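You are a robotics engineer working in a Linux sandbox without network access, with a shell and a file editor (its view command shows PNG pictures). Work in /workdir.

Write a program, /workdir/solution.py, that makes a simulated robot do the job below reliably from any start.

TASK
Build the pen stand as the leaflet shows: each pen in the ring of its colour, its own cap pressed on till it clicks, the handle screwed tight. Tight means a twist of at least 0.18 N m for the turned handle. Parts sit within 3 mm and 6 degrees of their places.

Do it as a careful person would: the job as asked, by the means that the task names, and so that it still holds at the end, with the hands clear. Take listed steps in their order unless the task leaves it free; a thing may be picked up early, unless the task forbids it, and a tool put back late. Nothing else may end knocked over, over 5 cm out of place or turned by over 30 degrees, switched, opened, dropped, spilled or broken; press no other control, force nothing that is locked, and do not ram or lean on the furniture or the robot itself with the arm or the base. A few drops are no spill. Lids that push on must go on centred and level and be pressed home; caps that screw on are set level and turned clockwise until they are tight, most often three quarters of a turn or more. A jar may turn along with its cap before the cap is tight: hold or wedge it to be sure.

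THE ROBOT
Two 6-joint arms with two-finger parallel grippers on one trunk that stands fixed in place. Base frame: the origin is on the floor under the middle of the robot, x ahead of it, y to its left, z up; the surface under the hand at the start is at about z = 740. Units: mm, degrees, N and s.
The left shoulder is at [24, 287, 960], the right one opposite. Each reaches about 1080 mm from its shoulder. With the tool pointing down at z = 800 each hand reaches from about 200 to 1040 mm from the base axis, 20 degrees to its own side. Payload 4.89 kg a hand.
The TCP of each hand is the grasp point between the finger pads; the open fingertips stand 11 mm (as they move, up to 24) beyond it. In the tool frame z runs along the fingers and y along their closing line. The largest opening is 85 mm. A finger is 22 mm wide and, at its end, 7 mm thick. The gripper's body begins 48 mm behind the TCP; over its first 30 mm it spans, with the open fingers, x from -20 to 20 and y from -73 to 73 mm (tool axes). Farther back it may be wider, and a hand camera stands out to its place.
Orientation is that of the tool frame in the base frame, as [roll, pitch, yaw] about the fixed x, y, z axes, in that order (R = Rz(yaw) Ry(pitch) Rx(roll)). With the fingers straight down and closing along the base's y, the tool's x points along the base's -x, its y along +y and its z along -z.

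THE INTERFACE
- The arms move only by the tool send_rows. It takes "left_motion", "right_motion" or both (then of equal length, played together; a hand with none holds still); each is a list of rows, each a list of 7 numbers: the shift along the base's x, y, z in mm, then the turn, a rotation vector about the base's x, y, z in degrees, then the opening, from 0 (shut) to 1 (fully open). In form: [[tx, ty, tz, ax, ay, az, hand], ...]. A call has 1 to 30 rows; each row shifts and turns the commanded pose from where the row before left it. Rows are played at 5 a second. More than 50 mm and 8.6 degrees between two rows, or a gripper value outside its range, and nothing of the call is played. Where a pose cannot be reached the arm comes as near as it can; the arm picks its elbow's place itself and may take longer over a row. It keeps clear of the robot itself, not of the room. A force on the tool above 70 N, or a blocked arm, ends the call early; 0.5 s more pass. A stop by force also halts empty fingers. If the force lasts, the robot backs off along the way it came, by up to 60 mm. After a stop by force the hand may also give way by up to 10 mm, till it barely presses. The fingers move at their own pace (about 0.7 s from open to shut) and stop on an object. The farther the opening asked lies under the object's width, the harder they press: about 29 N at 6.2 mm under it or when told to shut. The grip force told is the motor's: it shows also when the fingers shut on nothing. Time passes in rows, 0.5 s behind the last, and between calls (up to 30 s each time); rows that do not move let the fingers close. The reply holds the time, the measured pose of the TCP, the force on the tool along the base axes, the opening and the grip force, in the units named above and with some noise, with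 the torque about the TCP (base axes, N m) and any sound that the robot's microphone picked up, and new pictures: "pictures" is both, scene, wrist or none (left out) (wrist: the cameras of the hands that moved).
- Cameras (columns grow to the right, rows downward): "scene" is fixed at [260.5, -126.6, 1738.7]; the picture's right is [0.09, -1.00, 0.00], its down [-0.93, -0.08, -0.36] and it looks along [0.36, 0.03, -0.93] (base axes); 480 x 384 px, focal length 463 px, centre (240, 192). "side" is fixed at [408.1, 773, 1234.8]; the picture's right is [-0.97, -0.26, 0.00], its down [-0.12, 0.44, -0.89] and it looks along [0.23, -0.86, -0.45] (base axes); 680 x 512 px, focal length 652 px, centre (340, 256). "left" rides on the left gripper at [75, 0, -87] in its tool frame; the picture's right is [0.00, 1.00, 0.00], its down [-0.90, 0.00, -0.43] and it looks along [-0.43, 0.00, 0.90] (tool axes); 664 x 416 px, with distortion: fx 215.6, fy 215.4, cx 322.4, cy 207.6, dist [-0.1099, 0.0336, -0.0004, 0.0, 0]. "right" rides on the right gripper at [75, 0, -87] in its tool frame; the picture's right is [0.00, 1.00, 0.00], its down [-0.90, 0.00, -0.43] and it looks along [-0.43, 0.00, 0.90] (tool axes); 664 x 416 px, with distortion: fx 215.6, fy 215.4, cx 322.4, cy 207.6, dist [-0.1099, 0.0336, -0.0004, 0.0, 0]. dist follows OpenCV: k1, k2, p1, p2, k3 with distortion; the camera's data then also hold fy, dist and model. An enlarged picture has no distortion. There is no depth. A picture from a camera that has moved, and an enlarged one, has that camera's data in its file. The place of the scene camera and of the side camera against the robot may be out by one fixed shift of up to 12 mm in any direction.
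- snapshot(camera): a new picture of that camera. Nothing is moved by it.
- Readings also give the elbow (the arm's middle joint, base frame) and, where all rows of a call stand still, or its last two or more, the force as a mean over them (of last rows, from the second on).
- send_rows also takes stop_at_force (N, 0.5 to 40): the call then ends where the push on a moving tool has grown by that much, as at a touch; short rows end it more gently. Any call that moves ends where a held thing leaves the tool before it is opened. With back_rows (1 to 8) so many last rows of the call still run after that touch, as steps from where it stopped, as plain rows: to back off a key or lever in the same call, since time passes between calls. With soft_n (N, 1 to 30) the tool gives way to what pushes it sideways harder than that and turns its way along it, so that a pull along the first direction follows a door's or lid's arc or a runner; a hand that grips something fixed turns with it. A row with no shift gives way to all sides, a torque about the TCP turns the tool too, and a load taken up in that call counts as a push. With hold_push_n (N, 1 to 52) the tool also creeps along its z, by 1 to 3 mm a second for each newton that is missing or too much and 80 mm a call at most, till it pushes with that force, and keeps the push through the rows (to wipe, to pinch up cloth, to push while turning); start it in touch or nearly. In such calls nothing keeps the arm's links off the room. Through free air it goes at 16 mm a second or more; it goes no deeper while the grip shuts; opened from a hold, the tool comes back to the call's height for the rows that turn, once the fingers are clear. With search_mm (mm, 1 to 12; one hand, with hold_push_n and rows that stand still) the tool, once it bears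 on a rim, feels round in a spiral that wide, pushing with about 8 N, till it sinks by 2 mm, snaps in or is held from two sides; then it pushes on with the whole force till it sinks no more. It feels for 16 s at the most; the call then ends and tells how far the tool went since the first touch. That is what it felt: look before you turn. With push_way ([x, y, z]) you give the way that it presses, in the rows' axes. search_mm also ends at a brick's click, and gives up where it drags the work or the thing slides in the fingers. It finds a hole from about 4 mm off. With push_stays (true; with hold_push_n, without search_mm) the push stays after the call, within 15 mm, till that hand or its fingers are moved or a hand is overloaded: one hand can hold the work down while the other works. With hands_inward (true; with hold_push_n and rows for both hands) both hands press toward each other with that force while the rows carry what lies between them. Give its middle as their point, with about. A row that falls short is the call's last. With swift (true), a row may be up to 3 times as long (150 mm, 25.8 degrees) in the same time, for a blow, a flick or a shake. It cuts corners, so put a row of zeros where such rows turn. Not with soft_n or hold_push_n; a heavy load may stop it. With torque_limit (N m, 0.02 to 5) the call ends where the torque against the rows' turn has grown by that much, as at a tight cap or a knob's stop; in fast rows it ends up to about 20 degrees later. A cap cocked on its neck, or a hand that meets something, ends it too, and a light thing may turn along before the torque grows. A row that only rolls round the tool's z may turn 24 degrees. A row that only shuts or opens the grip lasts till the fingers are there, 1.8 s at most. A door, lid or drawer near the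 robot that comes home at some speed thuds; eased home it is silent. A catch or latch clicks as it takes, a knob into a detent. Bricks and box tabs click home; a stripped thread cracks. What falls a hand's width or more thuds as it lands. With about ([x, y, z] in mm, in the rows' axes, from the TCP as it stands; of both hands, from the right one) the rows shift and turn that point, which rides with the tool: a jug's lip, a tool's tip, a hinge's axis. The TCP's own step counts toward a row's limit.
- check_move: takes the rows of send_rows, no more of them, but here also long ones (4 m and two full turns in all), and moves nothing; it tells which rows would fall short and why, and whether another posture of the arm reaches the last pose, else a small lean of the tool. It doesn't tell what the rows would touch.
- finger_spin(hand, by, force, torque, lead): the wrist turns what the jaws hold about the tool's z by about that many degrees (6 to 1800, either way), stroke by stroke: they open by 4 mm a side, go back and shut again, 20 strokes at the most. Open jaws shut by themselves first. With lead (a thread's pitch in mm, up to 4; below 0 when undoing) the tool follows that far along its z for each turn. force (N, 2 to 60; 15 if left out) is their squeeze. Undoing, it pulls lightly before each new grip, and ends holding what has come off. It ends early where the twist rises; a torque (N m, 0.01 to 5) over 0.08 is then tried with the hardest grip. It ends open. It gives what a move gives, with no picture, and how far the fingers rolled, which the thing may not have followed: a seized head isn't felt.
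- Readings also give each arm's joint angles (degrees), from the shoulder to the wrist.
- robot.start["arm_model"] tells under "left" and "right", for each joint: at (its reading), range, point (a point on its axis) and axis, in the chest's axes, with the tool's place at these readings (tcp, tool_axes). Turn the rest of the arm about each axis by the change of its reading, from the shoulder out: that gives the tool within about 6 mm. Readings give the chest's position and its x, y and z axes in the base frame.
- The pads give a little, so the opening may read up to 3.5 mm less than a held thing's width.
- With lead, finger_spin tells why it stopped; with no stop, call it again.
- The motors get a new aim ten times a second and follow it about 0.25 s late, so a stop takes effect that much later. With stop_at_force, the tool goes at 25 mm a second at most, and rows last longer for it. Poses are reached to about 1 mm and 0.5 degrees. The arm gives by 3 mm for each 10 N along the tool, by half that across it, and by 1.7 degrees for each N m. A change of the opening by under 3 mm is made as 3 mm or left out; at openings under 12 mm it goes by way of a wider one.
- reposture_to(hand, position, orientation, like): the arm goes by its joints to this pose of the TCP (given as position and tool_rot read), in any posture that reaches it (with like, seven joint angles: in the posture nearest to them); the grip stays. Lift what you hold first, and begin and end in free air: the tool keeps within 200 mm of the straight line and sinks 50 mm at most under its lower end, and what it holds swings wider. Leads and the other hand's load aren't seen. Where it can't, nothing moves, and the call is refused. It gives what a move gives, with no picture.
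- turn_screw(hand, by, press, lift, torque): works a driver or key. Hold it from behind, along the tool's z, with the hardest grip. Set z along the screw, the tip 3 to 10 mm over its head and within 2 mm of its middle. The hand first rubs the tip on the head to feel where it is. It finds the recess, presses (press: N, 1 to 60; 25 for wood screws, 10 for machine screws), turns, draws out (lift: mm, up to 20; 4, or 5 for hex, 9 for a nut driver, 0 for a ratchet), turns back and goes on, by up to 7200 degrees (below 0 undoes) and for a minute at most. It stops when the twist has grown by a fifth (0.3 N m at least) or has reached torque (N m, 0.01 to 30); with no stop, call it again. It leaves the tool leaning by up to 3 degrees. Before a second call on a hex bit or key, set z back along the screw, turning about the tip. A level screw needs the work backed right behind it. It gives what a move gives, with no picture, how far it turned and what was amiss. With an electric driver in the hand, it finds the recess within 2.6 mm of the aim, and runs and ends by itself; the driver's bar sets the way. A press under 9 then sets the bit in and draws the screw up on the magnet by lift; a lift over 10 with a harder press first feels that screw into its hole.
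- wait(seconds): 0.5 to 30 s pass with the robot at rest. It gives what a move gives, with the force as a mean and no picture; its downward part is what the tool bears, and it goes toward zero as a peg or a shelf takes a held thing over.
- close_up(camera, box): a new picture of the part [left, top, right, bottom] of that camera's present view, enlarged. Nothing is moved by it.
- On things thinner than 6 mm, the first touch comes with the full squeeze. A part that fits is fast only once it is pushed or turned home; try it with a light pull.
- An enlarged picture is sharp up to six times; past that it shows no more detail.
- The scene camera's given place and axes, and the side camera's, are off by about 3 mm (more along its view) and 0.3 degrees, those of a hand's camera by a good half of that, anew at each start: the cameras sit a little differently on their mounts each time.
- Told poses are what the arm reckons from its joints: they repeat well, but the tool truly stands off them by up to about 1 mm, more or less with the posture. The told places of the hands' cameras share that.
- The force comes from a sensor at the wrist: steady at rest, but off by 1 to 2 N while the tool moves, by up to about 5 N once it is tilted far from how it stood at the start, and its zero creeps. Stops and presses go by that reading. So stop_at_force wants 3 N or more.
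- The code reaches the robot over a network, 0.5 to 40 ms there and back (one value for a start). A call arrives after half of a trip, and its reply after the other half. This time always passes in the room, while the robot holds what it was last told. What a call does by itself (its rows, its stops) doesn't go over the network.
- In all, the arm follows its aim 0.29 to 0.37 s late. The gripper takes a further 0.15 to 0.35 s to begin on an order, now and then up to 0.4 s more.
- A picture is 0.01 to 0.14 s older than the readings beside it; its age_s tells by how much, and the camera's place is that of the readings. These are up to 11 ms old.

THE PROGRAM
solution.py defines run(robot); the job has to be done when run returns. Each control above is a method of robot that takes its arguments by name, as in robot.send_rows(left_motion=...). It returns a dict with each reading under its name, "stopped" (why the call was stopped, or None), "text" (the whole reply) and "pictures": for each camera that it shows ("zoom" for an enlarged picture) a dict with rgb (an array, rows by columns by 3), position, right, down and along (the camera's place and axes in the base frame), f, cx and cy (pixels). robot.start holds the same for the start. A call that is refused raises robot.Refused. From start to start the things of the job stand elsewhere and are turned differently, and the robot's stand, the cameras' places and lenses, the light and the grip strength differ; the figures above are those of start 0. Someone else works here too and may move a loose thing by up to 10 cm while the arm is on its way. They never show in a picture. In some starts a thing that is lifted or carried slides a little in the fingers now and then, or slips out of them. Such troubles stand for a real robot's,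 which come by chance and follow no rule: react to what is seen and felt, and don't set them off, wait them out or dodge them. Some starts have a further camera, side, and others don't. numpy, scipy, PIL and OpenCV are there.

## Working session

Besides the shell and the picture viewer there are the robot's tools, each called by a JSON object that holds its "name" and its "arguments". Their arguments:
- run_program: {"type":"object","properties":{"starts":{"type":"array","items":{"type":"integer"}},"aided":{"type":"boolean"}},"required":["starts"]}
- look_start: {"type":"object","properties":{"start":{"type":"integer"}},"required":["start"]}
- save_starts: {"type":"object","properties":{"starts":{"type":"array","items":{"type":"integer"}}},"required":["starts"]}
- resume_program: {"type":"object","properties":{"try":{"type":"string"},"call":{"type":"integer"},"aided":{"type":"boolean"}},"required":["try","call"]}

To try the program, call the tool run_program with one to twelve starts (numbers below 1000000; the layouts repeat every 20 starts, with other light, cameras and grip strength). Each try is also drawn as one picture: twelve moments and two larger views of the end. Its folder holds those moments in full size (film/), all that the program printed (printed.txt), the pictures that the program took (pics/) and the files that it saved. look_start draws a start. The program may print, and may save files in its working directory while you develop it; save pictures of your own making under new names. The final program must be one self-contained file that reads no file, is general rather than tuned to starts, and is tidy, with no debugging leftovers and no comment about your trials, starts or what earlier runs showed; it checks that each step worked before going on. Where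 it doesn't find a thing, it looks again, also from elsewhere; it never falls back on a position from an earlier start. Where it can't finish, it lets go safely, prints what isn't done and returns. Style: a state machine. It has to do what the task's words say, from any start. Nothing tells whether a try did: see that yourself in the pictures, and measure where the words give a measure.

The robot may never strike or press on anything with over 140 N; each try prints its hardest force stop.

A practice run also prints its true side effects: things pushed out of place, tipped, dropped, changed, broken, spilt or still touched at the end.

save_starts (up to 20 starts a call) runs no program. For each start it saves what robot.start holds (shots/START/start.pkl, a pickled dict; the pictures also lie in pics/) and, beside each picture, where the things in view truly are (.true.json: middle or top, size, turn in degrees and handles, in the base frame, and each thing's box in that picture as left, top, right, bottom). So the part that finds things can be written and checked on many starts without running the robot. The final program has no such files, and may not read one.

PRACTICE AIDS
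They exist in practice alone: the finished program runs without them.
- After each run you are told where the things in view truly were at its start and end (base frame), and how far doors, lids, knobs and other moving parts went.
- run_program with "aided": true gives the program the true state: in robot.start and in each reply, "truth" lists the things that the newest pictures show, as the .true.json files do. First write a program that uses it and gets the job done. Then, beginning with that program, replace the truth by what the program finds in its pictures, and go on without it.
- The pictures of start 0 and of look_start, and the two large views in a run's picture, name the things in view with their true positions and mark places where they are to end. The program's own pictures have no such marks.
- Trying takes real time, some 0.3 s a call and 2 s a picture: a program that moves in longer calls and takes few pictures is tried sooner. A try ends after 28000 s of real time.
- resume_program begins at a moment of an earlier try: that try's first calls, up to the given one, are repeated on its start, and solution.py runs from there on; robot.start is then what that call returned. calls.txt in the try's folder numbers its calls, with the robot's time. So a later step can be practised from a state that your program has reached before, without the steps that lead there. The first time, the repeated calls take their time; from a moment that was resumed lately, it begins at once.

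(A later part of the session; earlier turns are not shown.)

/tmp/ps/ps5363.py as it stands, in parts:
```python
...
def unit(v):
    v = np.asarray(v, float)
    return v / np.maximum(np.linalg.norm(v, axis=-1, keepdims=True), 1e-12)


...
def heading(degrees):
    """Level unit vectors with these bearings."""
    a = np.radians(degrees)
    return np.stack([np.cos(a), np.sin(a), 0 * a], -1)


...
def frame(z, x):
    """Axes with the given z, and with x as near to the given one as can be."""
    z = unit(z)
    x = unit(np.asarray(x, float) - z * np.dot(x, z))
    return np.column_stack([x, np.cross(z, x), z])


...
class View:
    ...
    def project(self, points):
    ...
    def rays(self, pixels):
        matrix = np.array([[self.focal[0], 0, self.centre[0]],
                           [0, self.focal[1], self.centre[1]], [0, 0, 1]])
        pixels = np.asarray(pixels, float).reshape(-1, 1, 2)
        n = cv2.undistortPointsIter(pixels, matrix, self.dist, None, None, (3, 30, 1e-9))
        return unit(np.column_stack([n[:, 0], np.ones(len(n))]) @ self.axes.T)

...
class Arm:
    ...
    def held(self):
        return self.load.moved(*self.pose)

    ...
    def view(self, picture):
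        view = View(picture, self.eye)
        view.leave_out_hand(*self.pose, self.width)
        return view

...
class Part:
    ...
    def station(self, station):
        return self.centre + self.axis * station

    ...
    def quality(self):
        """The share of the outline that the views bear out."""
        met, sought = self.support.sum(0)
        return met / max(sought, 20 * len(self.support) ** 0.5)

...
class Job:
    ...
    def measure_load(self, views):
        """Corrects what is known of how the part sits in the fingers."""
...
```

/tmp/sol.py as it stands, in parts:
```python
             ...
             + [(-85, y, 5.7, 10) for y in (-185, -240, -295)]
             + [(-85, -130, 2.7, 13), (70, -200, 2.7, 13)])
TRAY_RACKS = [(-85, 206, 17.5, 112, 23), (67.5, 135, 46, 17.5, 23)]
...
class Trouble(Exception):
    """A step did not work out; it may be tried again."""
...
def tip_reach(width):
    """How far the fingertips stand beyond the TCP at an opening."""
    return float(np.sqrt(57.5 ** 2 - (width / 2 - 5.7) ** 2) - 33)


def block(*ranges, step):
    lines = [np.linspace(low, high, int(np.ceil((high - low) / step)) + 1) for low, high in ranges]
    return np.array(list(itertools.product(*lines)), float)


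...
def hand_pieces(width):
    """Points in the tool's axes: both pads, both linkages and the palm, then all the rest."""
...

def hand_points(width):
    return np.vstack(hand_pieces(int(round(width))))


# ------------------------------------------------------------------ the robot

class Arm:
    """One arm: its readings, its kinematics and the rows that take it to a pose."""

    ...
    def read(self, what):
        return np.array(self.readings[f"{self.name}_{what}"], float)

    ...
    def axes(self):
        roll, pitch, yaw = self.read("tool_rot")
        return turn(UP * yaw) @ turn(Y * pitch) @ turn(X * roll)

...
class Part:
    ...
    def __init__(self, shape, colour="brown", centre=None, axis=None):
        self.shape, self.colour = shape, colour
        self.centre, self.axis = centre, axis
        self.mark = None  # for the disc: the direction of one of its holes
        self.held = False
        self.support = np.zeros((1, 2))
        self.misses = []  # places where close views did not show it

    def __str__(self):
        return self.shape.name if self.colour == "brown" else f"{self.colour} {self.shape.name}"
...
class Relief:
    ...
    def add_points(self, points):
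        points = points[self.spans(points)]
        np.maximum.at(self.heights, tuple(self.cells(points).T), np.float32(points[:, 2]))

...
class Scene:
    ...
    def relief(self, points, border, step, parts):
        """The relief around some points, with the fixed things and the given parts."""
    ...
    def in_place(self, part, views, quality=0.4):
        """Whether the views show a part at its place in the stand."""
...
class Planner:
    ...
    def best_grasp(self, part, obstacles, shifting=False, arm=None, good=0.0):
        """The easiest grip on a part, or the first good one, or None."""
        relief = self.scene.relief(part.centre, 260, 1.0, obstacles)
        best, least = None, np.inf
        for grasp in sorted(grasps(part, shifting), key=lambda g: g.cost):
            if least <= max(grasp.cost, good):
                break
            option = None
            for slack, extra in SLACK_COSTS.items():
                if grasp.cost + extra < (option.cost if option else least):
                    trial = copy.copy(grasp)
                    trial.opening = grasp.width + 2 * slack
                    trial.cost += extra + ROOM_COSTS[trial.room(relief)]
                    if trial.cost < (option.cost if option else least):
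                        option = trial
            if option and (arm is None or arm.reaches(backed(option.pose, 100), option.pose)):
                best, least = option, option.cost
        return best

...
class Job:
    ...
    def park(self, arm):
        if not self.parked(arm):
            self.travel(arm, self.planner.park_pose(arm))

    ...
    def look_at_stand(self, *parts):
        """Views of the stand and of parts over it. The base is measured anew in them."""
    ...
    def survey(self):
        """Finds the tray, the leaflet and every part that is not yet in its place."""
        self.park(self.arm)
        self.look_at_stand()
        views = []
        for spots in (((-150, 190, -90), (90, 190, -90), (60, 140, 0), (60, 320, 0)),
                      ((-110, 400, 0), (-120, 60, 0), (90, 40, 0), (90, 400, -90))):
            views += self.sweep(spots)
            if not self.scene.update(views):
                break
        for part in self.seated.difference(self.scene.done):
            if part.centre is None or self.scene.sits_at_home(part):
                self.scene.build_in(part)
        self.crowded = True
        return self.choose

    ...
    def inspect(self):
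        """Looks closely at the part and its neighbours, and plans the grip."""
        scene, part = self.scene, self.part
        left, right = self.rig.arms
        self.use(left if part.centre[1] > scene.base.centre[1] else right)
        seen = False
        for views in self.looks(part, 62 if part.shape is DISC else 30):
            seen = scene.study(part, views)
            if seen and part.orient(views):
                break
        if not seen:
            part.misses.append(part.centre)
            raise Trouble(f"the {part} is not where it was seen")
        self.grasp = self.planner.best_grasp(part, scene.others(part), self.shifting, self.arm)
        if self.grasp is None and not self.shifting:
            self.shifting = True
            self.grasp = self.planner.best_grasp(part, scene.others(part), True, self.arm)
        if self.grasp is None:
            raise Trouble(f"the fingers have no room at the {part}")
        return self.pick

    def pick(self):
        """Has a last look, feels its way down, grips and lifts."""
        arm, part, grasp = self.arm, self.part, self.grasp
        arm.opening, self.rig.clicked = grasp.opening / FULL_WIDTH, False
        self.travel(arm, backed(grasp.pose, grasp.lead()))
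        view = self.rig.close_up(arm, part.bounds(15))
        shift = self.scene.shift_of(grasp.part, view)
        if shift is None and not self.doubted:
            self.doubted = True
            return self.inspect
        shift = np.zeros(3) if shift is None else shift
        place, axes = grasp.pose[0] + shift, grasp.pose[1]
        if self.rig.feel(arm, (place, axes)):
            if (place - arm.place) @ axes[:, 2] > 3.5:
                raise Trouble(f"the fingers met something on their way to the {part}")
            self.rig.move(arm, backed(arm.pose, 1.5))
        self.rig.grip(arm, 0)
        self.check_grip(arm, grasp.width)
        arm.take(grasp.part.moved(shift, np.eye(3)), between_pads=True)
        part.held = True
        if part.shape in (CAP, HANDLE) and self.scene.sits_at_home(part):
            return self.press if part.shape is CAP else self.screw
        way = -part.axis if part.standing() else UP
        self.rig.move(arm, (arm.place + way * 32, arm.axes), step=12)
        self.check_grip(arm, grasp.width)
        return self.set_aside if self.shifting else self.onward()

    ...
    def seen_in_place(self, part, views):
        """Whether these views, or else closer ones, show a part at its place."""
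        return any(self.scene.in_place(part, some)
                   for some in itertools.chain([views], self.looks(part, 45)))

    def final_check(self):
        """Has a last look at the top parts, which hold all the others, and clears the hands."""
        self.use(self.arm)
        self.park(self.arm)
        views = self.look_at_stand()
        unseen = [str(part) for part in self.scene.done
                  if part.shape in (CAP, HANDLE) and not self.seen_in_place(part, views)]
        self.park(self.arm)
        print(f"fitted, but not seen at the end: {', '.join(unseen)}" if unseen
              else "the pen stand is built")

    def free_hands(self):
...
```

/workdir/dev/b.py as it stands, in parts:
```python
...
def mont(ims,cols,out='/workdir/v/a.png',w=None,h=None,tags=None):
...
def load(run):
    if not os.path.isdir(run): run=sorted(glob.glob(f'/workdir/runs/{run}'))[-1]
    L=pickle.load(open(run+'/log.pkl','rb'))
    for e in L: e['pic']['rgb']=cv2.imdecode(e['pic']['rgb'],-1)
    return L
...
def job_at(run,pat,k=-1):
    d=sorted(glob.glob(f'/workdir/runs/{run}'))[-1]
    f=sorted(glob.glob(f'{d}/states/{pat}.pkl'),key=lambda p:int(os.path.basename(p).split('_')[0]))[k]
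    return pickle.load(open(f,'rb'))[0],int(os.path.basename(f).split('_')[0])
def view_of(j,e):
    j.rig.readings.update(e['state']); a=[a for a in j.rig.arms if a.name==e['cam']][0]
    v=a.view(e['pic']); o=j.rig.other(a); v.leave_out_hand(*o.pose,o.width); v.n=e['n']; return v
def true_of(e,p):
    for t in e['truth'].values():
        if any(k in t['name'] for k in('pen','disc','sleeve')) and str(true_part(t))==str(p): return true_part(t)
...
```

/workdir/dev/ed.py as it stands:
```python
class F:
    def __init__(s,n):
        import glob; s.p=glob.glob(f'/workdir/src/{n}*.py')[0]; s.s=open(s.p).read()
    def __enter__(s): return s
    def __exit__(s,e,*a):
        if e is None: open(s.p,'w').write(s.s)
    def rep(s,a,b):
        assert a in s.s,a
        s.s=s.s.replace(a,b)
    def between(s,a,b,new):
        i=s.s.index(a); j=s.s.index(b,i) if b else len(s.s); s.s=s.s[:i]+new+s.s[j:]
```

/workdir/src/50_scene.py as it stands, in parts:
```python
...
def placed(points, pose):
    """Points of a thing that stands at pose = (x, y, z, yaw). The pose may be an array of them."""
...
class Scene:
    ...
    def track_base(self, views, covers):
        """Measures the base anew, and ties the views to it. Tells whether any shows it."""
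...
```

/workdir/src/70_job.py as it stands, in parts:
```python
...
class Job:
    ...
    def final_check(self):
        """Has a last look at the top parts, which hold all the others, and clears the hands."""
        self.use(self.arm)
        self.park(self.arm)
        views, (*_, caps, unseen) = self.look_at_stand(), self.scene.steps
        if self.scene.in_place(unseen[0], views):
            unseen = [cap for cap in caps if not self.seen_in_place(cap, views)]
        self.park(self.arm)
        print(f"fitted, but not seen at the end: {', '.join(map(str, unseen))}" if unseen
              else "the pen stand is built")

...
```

View /workdir/v/a.png

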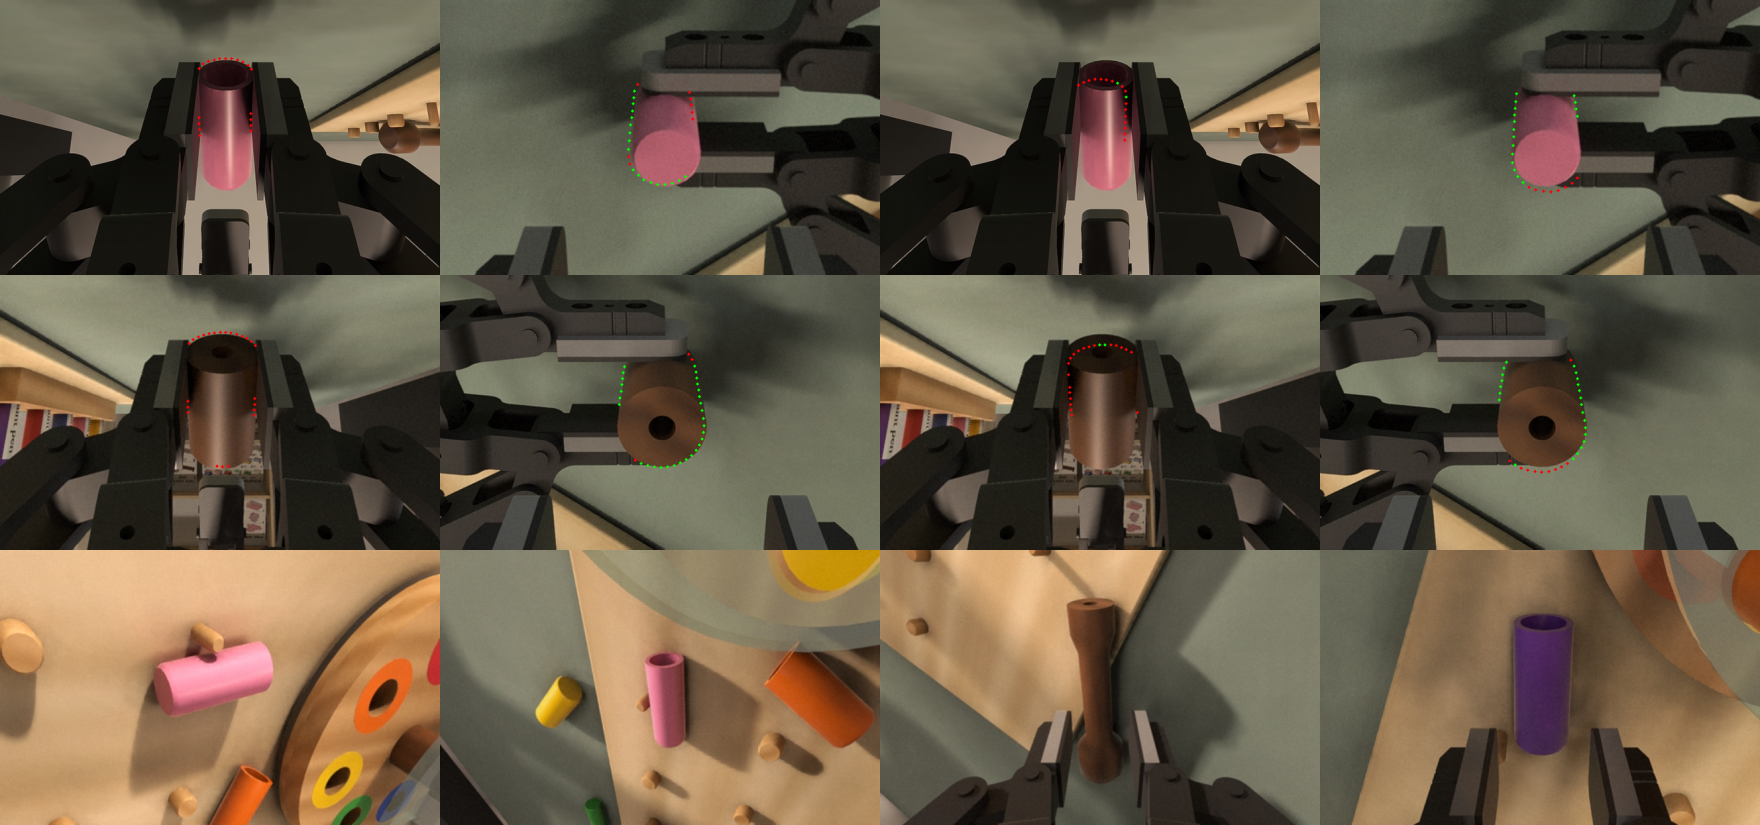

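```bash
cd /workdir/dev; cat > t15.py <<'E'
from b import *
ims=[]
run='022_start19'
j,n=job_at(run,'596_pick'); L=load(run); sc=j.scene
print(sc.tray-[*sc.base.centre,0])
for e in [e for e in L if 591<e['n']<600][:3]+[e for e in L if e['tag']=='inspect red cap'][:1]:
    v=view_of(j,e); im=v.rgb.copy()
    for x,y,r,h in TRAY_PEGS:
        for z in(0,h): cv2.polylines(im,[np.int32(v.project(placed([(x,y,z)],sc.tray)[0]+r*heading(np.arange(0,360,20))))],True,(0,255,0),1)
    ims.append(im)
mont(ims,2)
for run in sorted(glob.glob('/workdir/runs/02[12]_*')):
    j,n=job_at(os.path.basename(run),'*_choose',0); print(run[-7:],j.scene.tray-[*j.scene.base.centre,0],j.scene.leaflet-[*j.scene.base.centre,0])
E
python t15.py
```

```text
[ 30.27  -0.48 -25.     0.17]
_start1 [ 29.75  -0.88 -25.     0.  ] [220.     3.75 -36.     1.  ]
_start3 [ 29.75   0.   -25.     0.17] [217.5  -11.25 -36.     0.75]
_start4 [ 29.75   0.   -25.     0.17] [210.  -35.  -36.    2.5]
_start5 [ 29.75   0.   -25.     0.  ] [220.   -16.25 -36.     0.25]
_start6 [ 30.62   0.   -25.     0.  ] [171.25 -12.5  -36.    -1.  ]
_start7 [ 30.62   0.   -25.     0.  ] [166.25  46.25 -36.     0.  ]
_start8 [ 30.62  -0.88 -25.     0.  ] [206.25  37.5  -36.     5.5 ]
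_start9 [ 29.75  -0.88 -25.    -0.17] [208.75 110.   -36.     5.75]
start10 [ 29.75  -0.88 -25.     0.  ] [215.   -18.75 -36.    -1.75]
start11 [ 28.88  -0.88 -25.    -0.17] [210.   -70.   -36.     1.25]
start12 [ 30.62   0.   -25.     0.17] [191.25  76.25 -36.     0.25]
start13 [ 29.75  -0.88 -25.    -0.17] [197.5  -66.25 -36.     0.  ]
start14 [ 30.62   0.   -25.     0.17] [213.75 121.25 -36.    -1.  ]
start15 [ 30.62   0.88 -25.     0.  ] [203.75 -18.75 -36.    -0.25]
start16 [ 30.62   0.   -25.    -0.17] [215.   -22.5  -36.    -1.25]
start17 [ 29.75  -0.88 -25.     0.  ] [202.5  -27.5  -36.     3.75]
start18 [ 30.62  -2.62 -25.     0.  ] [203.75 -82.5  -36.     2.5 ]
start19 [ 29.75   0.   -25.     0.17] [190.    32.5  -36.    -0.75]
```

View /workdir/v/a.png

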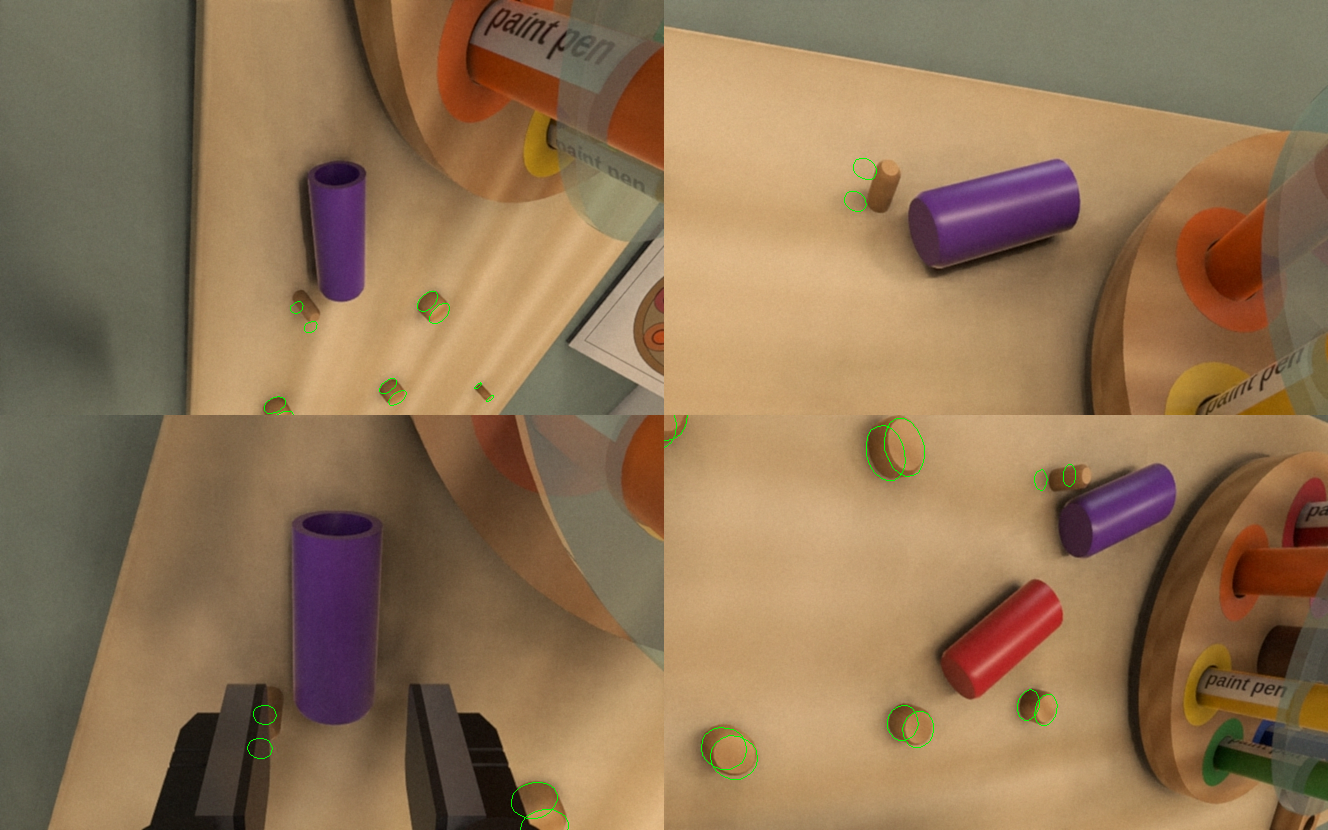

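```bash
cd /workdir/dev; cat > t15.py <<'E'
from b import *
run='022_start19'
j,n=job_at(run,'596_pick'); L=load(run); sc=j.scene
es=[e for e in L if 591<e['n']<600][:3]+[e for e in L if e['tag']=='inspect red cap'][:1]
A=np.zeros((3,3)); B=np.zeros(3)
for e,px in((es[0],(313,314)),(es[1],(890-664,167)),(es[3],(1085-664,475-416))):
    v=view_of(j,e); r=v.rays([px])[0]; S=np.eye(3)-np.outer(r,r); A+=S; B+=S@v.place
print(np.linalg.solve(A,B)-sc.tray[:3])
E
python t15.py; cat > t16.py <<'E'
from b import *
from multiprocessing import Pool
def one(run):
    out=[]; L=load(run); d=os.path.basename(run)
    for f in sorted(glob.glob(run+'/states/*_hand_over.pkl')+glob.glob(run+'/states/*_insert.pkl')):
        j,name=pickle.load(open(f,'rb')); n=int(os.path.basename(f).split('_')[0])
        es=[e for e in L if e['n']>n][:2]
        if len(es)<2 or not all(e['tag'].startswith(name) for e in es): continue
        vs=[view_of(j,e) for e in es]; t=true_of(es[1],j.part); g=j.arm.held()
        if name=='insert': j.scene.track_base(vs,[g])
        j.measure_load(vs); h=j.arm.held()
        if t is None: out.append((d,n,name,'handle',*(h.centre-g.centre)@frame(h.axis,X),0,h.quality())); continue
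        out.append((d,n,name,h.shape.name,*(h.centre-t.centre)@frame(h.axis,X),0,h.quality()))
    return out
R=sum(Pool(2).map(one,sorted(glob.glob('/workdir/runs/02[12]_*'))),[])
for name in('hand_over','insert'):
    for sh in('sleeve','disc','pen','cap','handle'):
        r=[x for x in R if x[2]==name and x[3]==sh]
        if not r: continue
        a=np.array([x[4:] for x in r]); print(name,sh,len(r),'mean',a[:,:3].mean(0),'sd',a[:,:3].std(0),'max',np.abs(a[:,:3]).max(0),'qmin %.2f'%a[:,4].min(),[(x[0][4:],x[1],np.round(x[4:7],1).tolist()) for x in r if max(map(abs,x[4:7]))>3.2])
E
time python t16.py; python - <<'E'
from ed import F
with F(45) as f:
    f.rep('''            # An end face that is seen at a low angle mirrors the table.
            if 0 < unit(view.place - self.station(station)) @ self.axis * end < 0.5:
''','''            # An end face that is seen at a low angle mirrors the table, or lies in deep shade.
            facing = unit(view.place - self.station(station)) @ self.axis * end
            if 0 < facing < (0.75 if self.held else 0.5):
''')
E
python t16.py
```

```text
[ -85.57 -124.17   13.46]
hand_over sleeve 4 mean [-0.42  0.8  -2.96] sd [0.73 0.67 2.08] max [1.57 1.37 5.64] qmin 0.59 [('start1', 58, [-0.4, 1.4, -4.3]), ('start19', 97, [-1.6, -0.3, -5.6])]
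hand_over cap 105 mean [ 0.05  0.64 -0.42] sd [0.5  0.69 1.05] max [2.13 1.94 8.33] qmin 0.60 [('start18', 507, [-2.1, -0.8, -8.3])]
hand_over handle 14 mean [-0.09  2.07  1.05] sd [0.25 2.23 1.67] max [0.53 5.28 4.24] qmin 0.73 [('start1', 618, [-0.3, 3.3, 2.0]), ('start5', 568, [0.0, 4.3, -2.1]), ('start6', 658, [-0.1, 0.8, 4.2]), ('start10', 576, [0.1, -3.2, 2.2]), ('start12', 582, [-0.1, 5.3, -1.6]), ('start17', 575, [-0.1, 4.2, 2.2]), ('start19', 757, [-0.5, 4.8, 2.3])]
insert sleeve 18 mean [-0.13  0.05 -0.95] sd [0.29 0.38 0.61] max [0.62 0.9  1.7 ] qmin 0.61 []
insert disc 18 mean [ 0.26 -0.01 -0.66] sd [0.52 0.45 0.54] max [1.46 0.96 2.02] qmin 0.80 []
insert pen 126 mean [ 0.33  0.08 -1.61] sd [0.78 0.42 0.68] max [2.59 1.09 3.21] qmin 0.57 [('start4', 143, [0.7, -0.1, -3.2])]
insert cap 105 mean [ 0.21  0.05 -0.69] sd [0.63 0.47 0.58] max [1.73 1.19 1.97] qmin 0.72 []
insert handle 14 mean [ 0.34 -0.11  0.99] sd [0.61 0.3  1.31] max [1.47 0.73 4.02] qmin 0.87 [('start10', 586, [0.5, -0.7, 4.0])]
hand_over sleeve 4 mean [-0.22  0.6  -1.36] sd [0.35 0.74 0.66] max [0.62 1.33 2.36] qmin 0.62 []
hand_over cap 105 mean [ 0.04  0.63 -0.57] sd [0.47 0.69 1.02] max [1.03 1.94 3.85] qmin 0.55 [('start10', 438, [-0.6, -0.5, -3.9])]
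hand_over handle 14 mean [-0.09  2.07  1.05] sd [0.25 2.23 1.67] max [0.53 5.28 4.24] qmin 0.73 [('start1', 618, [-0.3, 3.3, 2.0]), ('start5', 568, [0.0, 4.3, -2.1]), ('start6', 658, [-0.1, 0.8, 4.2]), ('start10', 576, [0.1, -3.2, 2.2]), ('start12', 582, [-0.1, 5.3, -1.6]), ('start17', 575, [-0.1, 4.2, 2.2]), ('start19', 757, [-0.5, 4.8, 2.3])]
insert sleeve 18 mean [-0.13  0.05 -0.95] sd [0.29 0.38 0.61] max [0.62 0.9  1.7 ] qmin 0.61 []
insert disc 18 mean [ 0.25 -0.01 -0.7 ] sd [0.5  0.45 0.62] max [1.26 0.96 2.23] qmin 0.80 []
insert pen 126 mean [ 0.33  0.08 -1.61] sd [0.78 0.42 0.68] max [2.59 1.09 3.21] qmin 0.57 [('start4', 143, [0.7, -0.1, -3.2])]
insert cap 105 mean [ 0.21  0.05 -0.69] sd [0.63 0.47 0.58] max [1.73 1.19 1.97] qmin 0.72 []
insert handle 14 mean [ 0.34 -0.13  1.05] sd [0.61 0.3  1.3 ] max [1.47 0.73 4.02] qmin 0.88 [('start10', 586, [0.5, -0.7, 4.0])]
real	2m31.625s
user	4m36.648s
sys	0m2.172s
```

```bash
cd /workdir/dev; cat > e1.py <<'E'
from ed import F
with F(10) as f: f.rep("(-85, -130, 2.7, 13)","(-85, -125, 2.7, 13)")
with F(45) as f:
    f.rep('''        self.misses = []  # places where close views did not show it
''','''        self.misses = []  # places where close views did not show it
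        self.bumps = []   # points of fingertips that met something on their way to it
''')
with F(60) as f:
    f.rep('''        best, least = None, np.inf
        for grasp in sorted(grasps''','''        relief.add_points(np.reshape(part.bumps, (-1, 3)))
        best, least = None, np.inf
        for grasp in sorted(grasps''')
with F(28) as f:
    f.rep('''def hand_points(width):
    return np.vstack(hand_pieces(int(round(width))))
''','''def hand_points(width):
    return np.vstack(hand_pieces(int(round(width))))


def fingertips(width):
    tip = block((-11, 11), (width / 2, width / 2 + 7.5), (tip_reach(width),) * 2, step=1)
    return np.vstack([tip, tip * [1, -1, 1]])
''')
with F(70) as f:
    f.rep('''        if self.grasp is None:
            raise Trouble''','''        if self.grasp is None:
            part.bumps.clear()
            raise Trouble''')
    f.rep('''                raise Trouble(f"the fingers met something on their way''','''                part.bumps.extend(arm.place + fingertips(arm.width) @ arm.axes.T)
                raise Trouble(f"the fingers met something on their way''')
    f.rep('''        part.held = True
        if part.shape in''','''        part.held, part.bumps = True, []
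        if part.shape in''')
    f.between('''        views, (*_, caps, unseen)''','''        self.park(self.arm)
        print(f"fitted, but''','''        views = self.look_at_stand()
        *_, caps, (handle,) = self.scene.steps
        if self.scene.in_place(handle, views):
            unseen = [cap for cap in caps if not self.seen_in_place(cap, views)]
        else:
            unseen = [handle]
''')
E
python e1.py; cd ..; cat src/*.py > /tmp/sol.py; python -c "import ast;ast.parse(open('/tmp/sol.py').read())"; awk 'length>100' /tmp/sol.py; cd dev; python -c "
from b import *
print(fingertips(30).shape)"; cat > chk.py <<'E'
"""dev: undefined and unused names"""
import ast,builtins,glob,re
src=''.join(open(f).read() for f in sorted(glob.glob('/workdir/src/*.py'))); t=ast.parse(src)
defs=set(dir(builtins))
for n in ast.walk(t):
    if isinstance(n,(ast.FunctionDef,ast.ClassDef)): defs.add(n.name)
    elif isinstance(n,ast.Name) and isinstance(n.ctx,ast.Store): defs.add(n.id)
    elif isinstance(n,ast.arg): defs.add(n.arg)
    elif isinstance(n,ast.alias): defs.add((n.asname or n.name).split('.')[0])
    elif isinstance(n,ast.ExceptHandler) and n.name: defs.add(n.name)
loads={n.id for n in ast.walk(t) if isinstance(n,ast.Name) and isinstance(n.ctx,ast.Load)}
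attrs={n.attr for n in ast.walk(t) if isinstance(n,ast.Attribute) and isinstance(n.ctx,ast.Load)}
stored={n.attr for n in ast.walk(t) if isinstance(n,ast.Attribute) and isinstance(n.ctx,ast.Store)}
print('undefined',loads-defs); print('unused',{d for d in (defs-set(dir(builtins)))|stored if d not in loads|attrs and d[0]!='_'})
selfs={n.attr for n in ast.walk(t) if isinstance(n,ast.Attribute) and isinstance(n.ctx,ast.Load) and re.search(r'(^|\.)(self|scene|planner|rig|arm|part)$',ast.unparse(n.value))}
print('unknown attrs',selfs-defs-stored); print('long',[i+1 for i,l in enumerate(src.split('\n')) if len(l)>100],'lines',src.count('\n'))
E
python chk.py
```

```text
(414, 3)
undefined set()
unused set()
unknown attrs set()
long [] lines 2303
```

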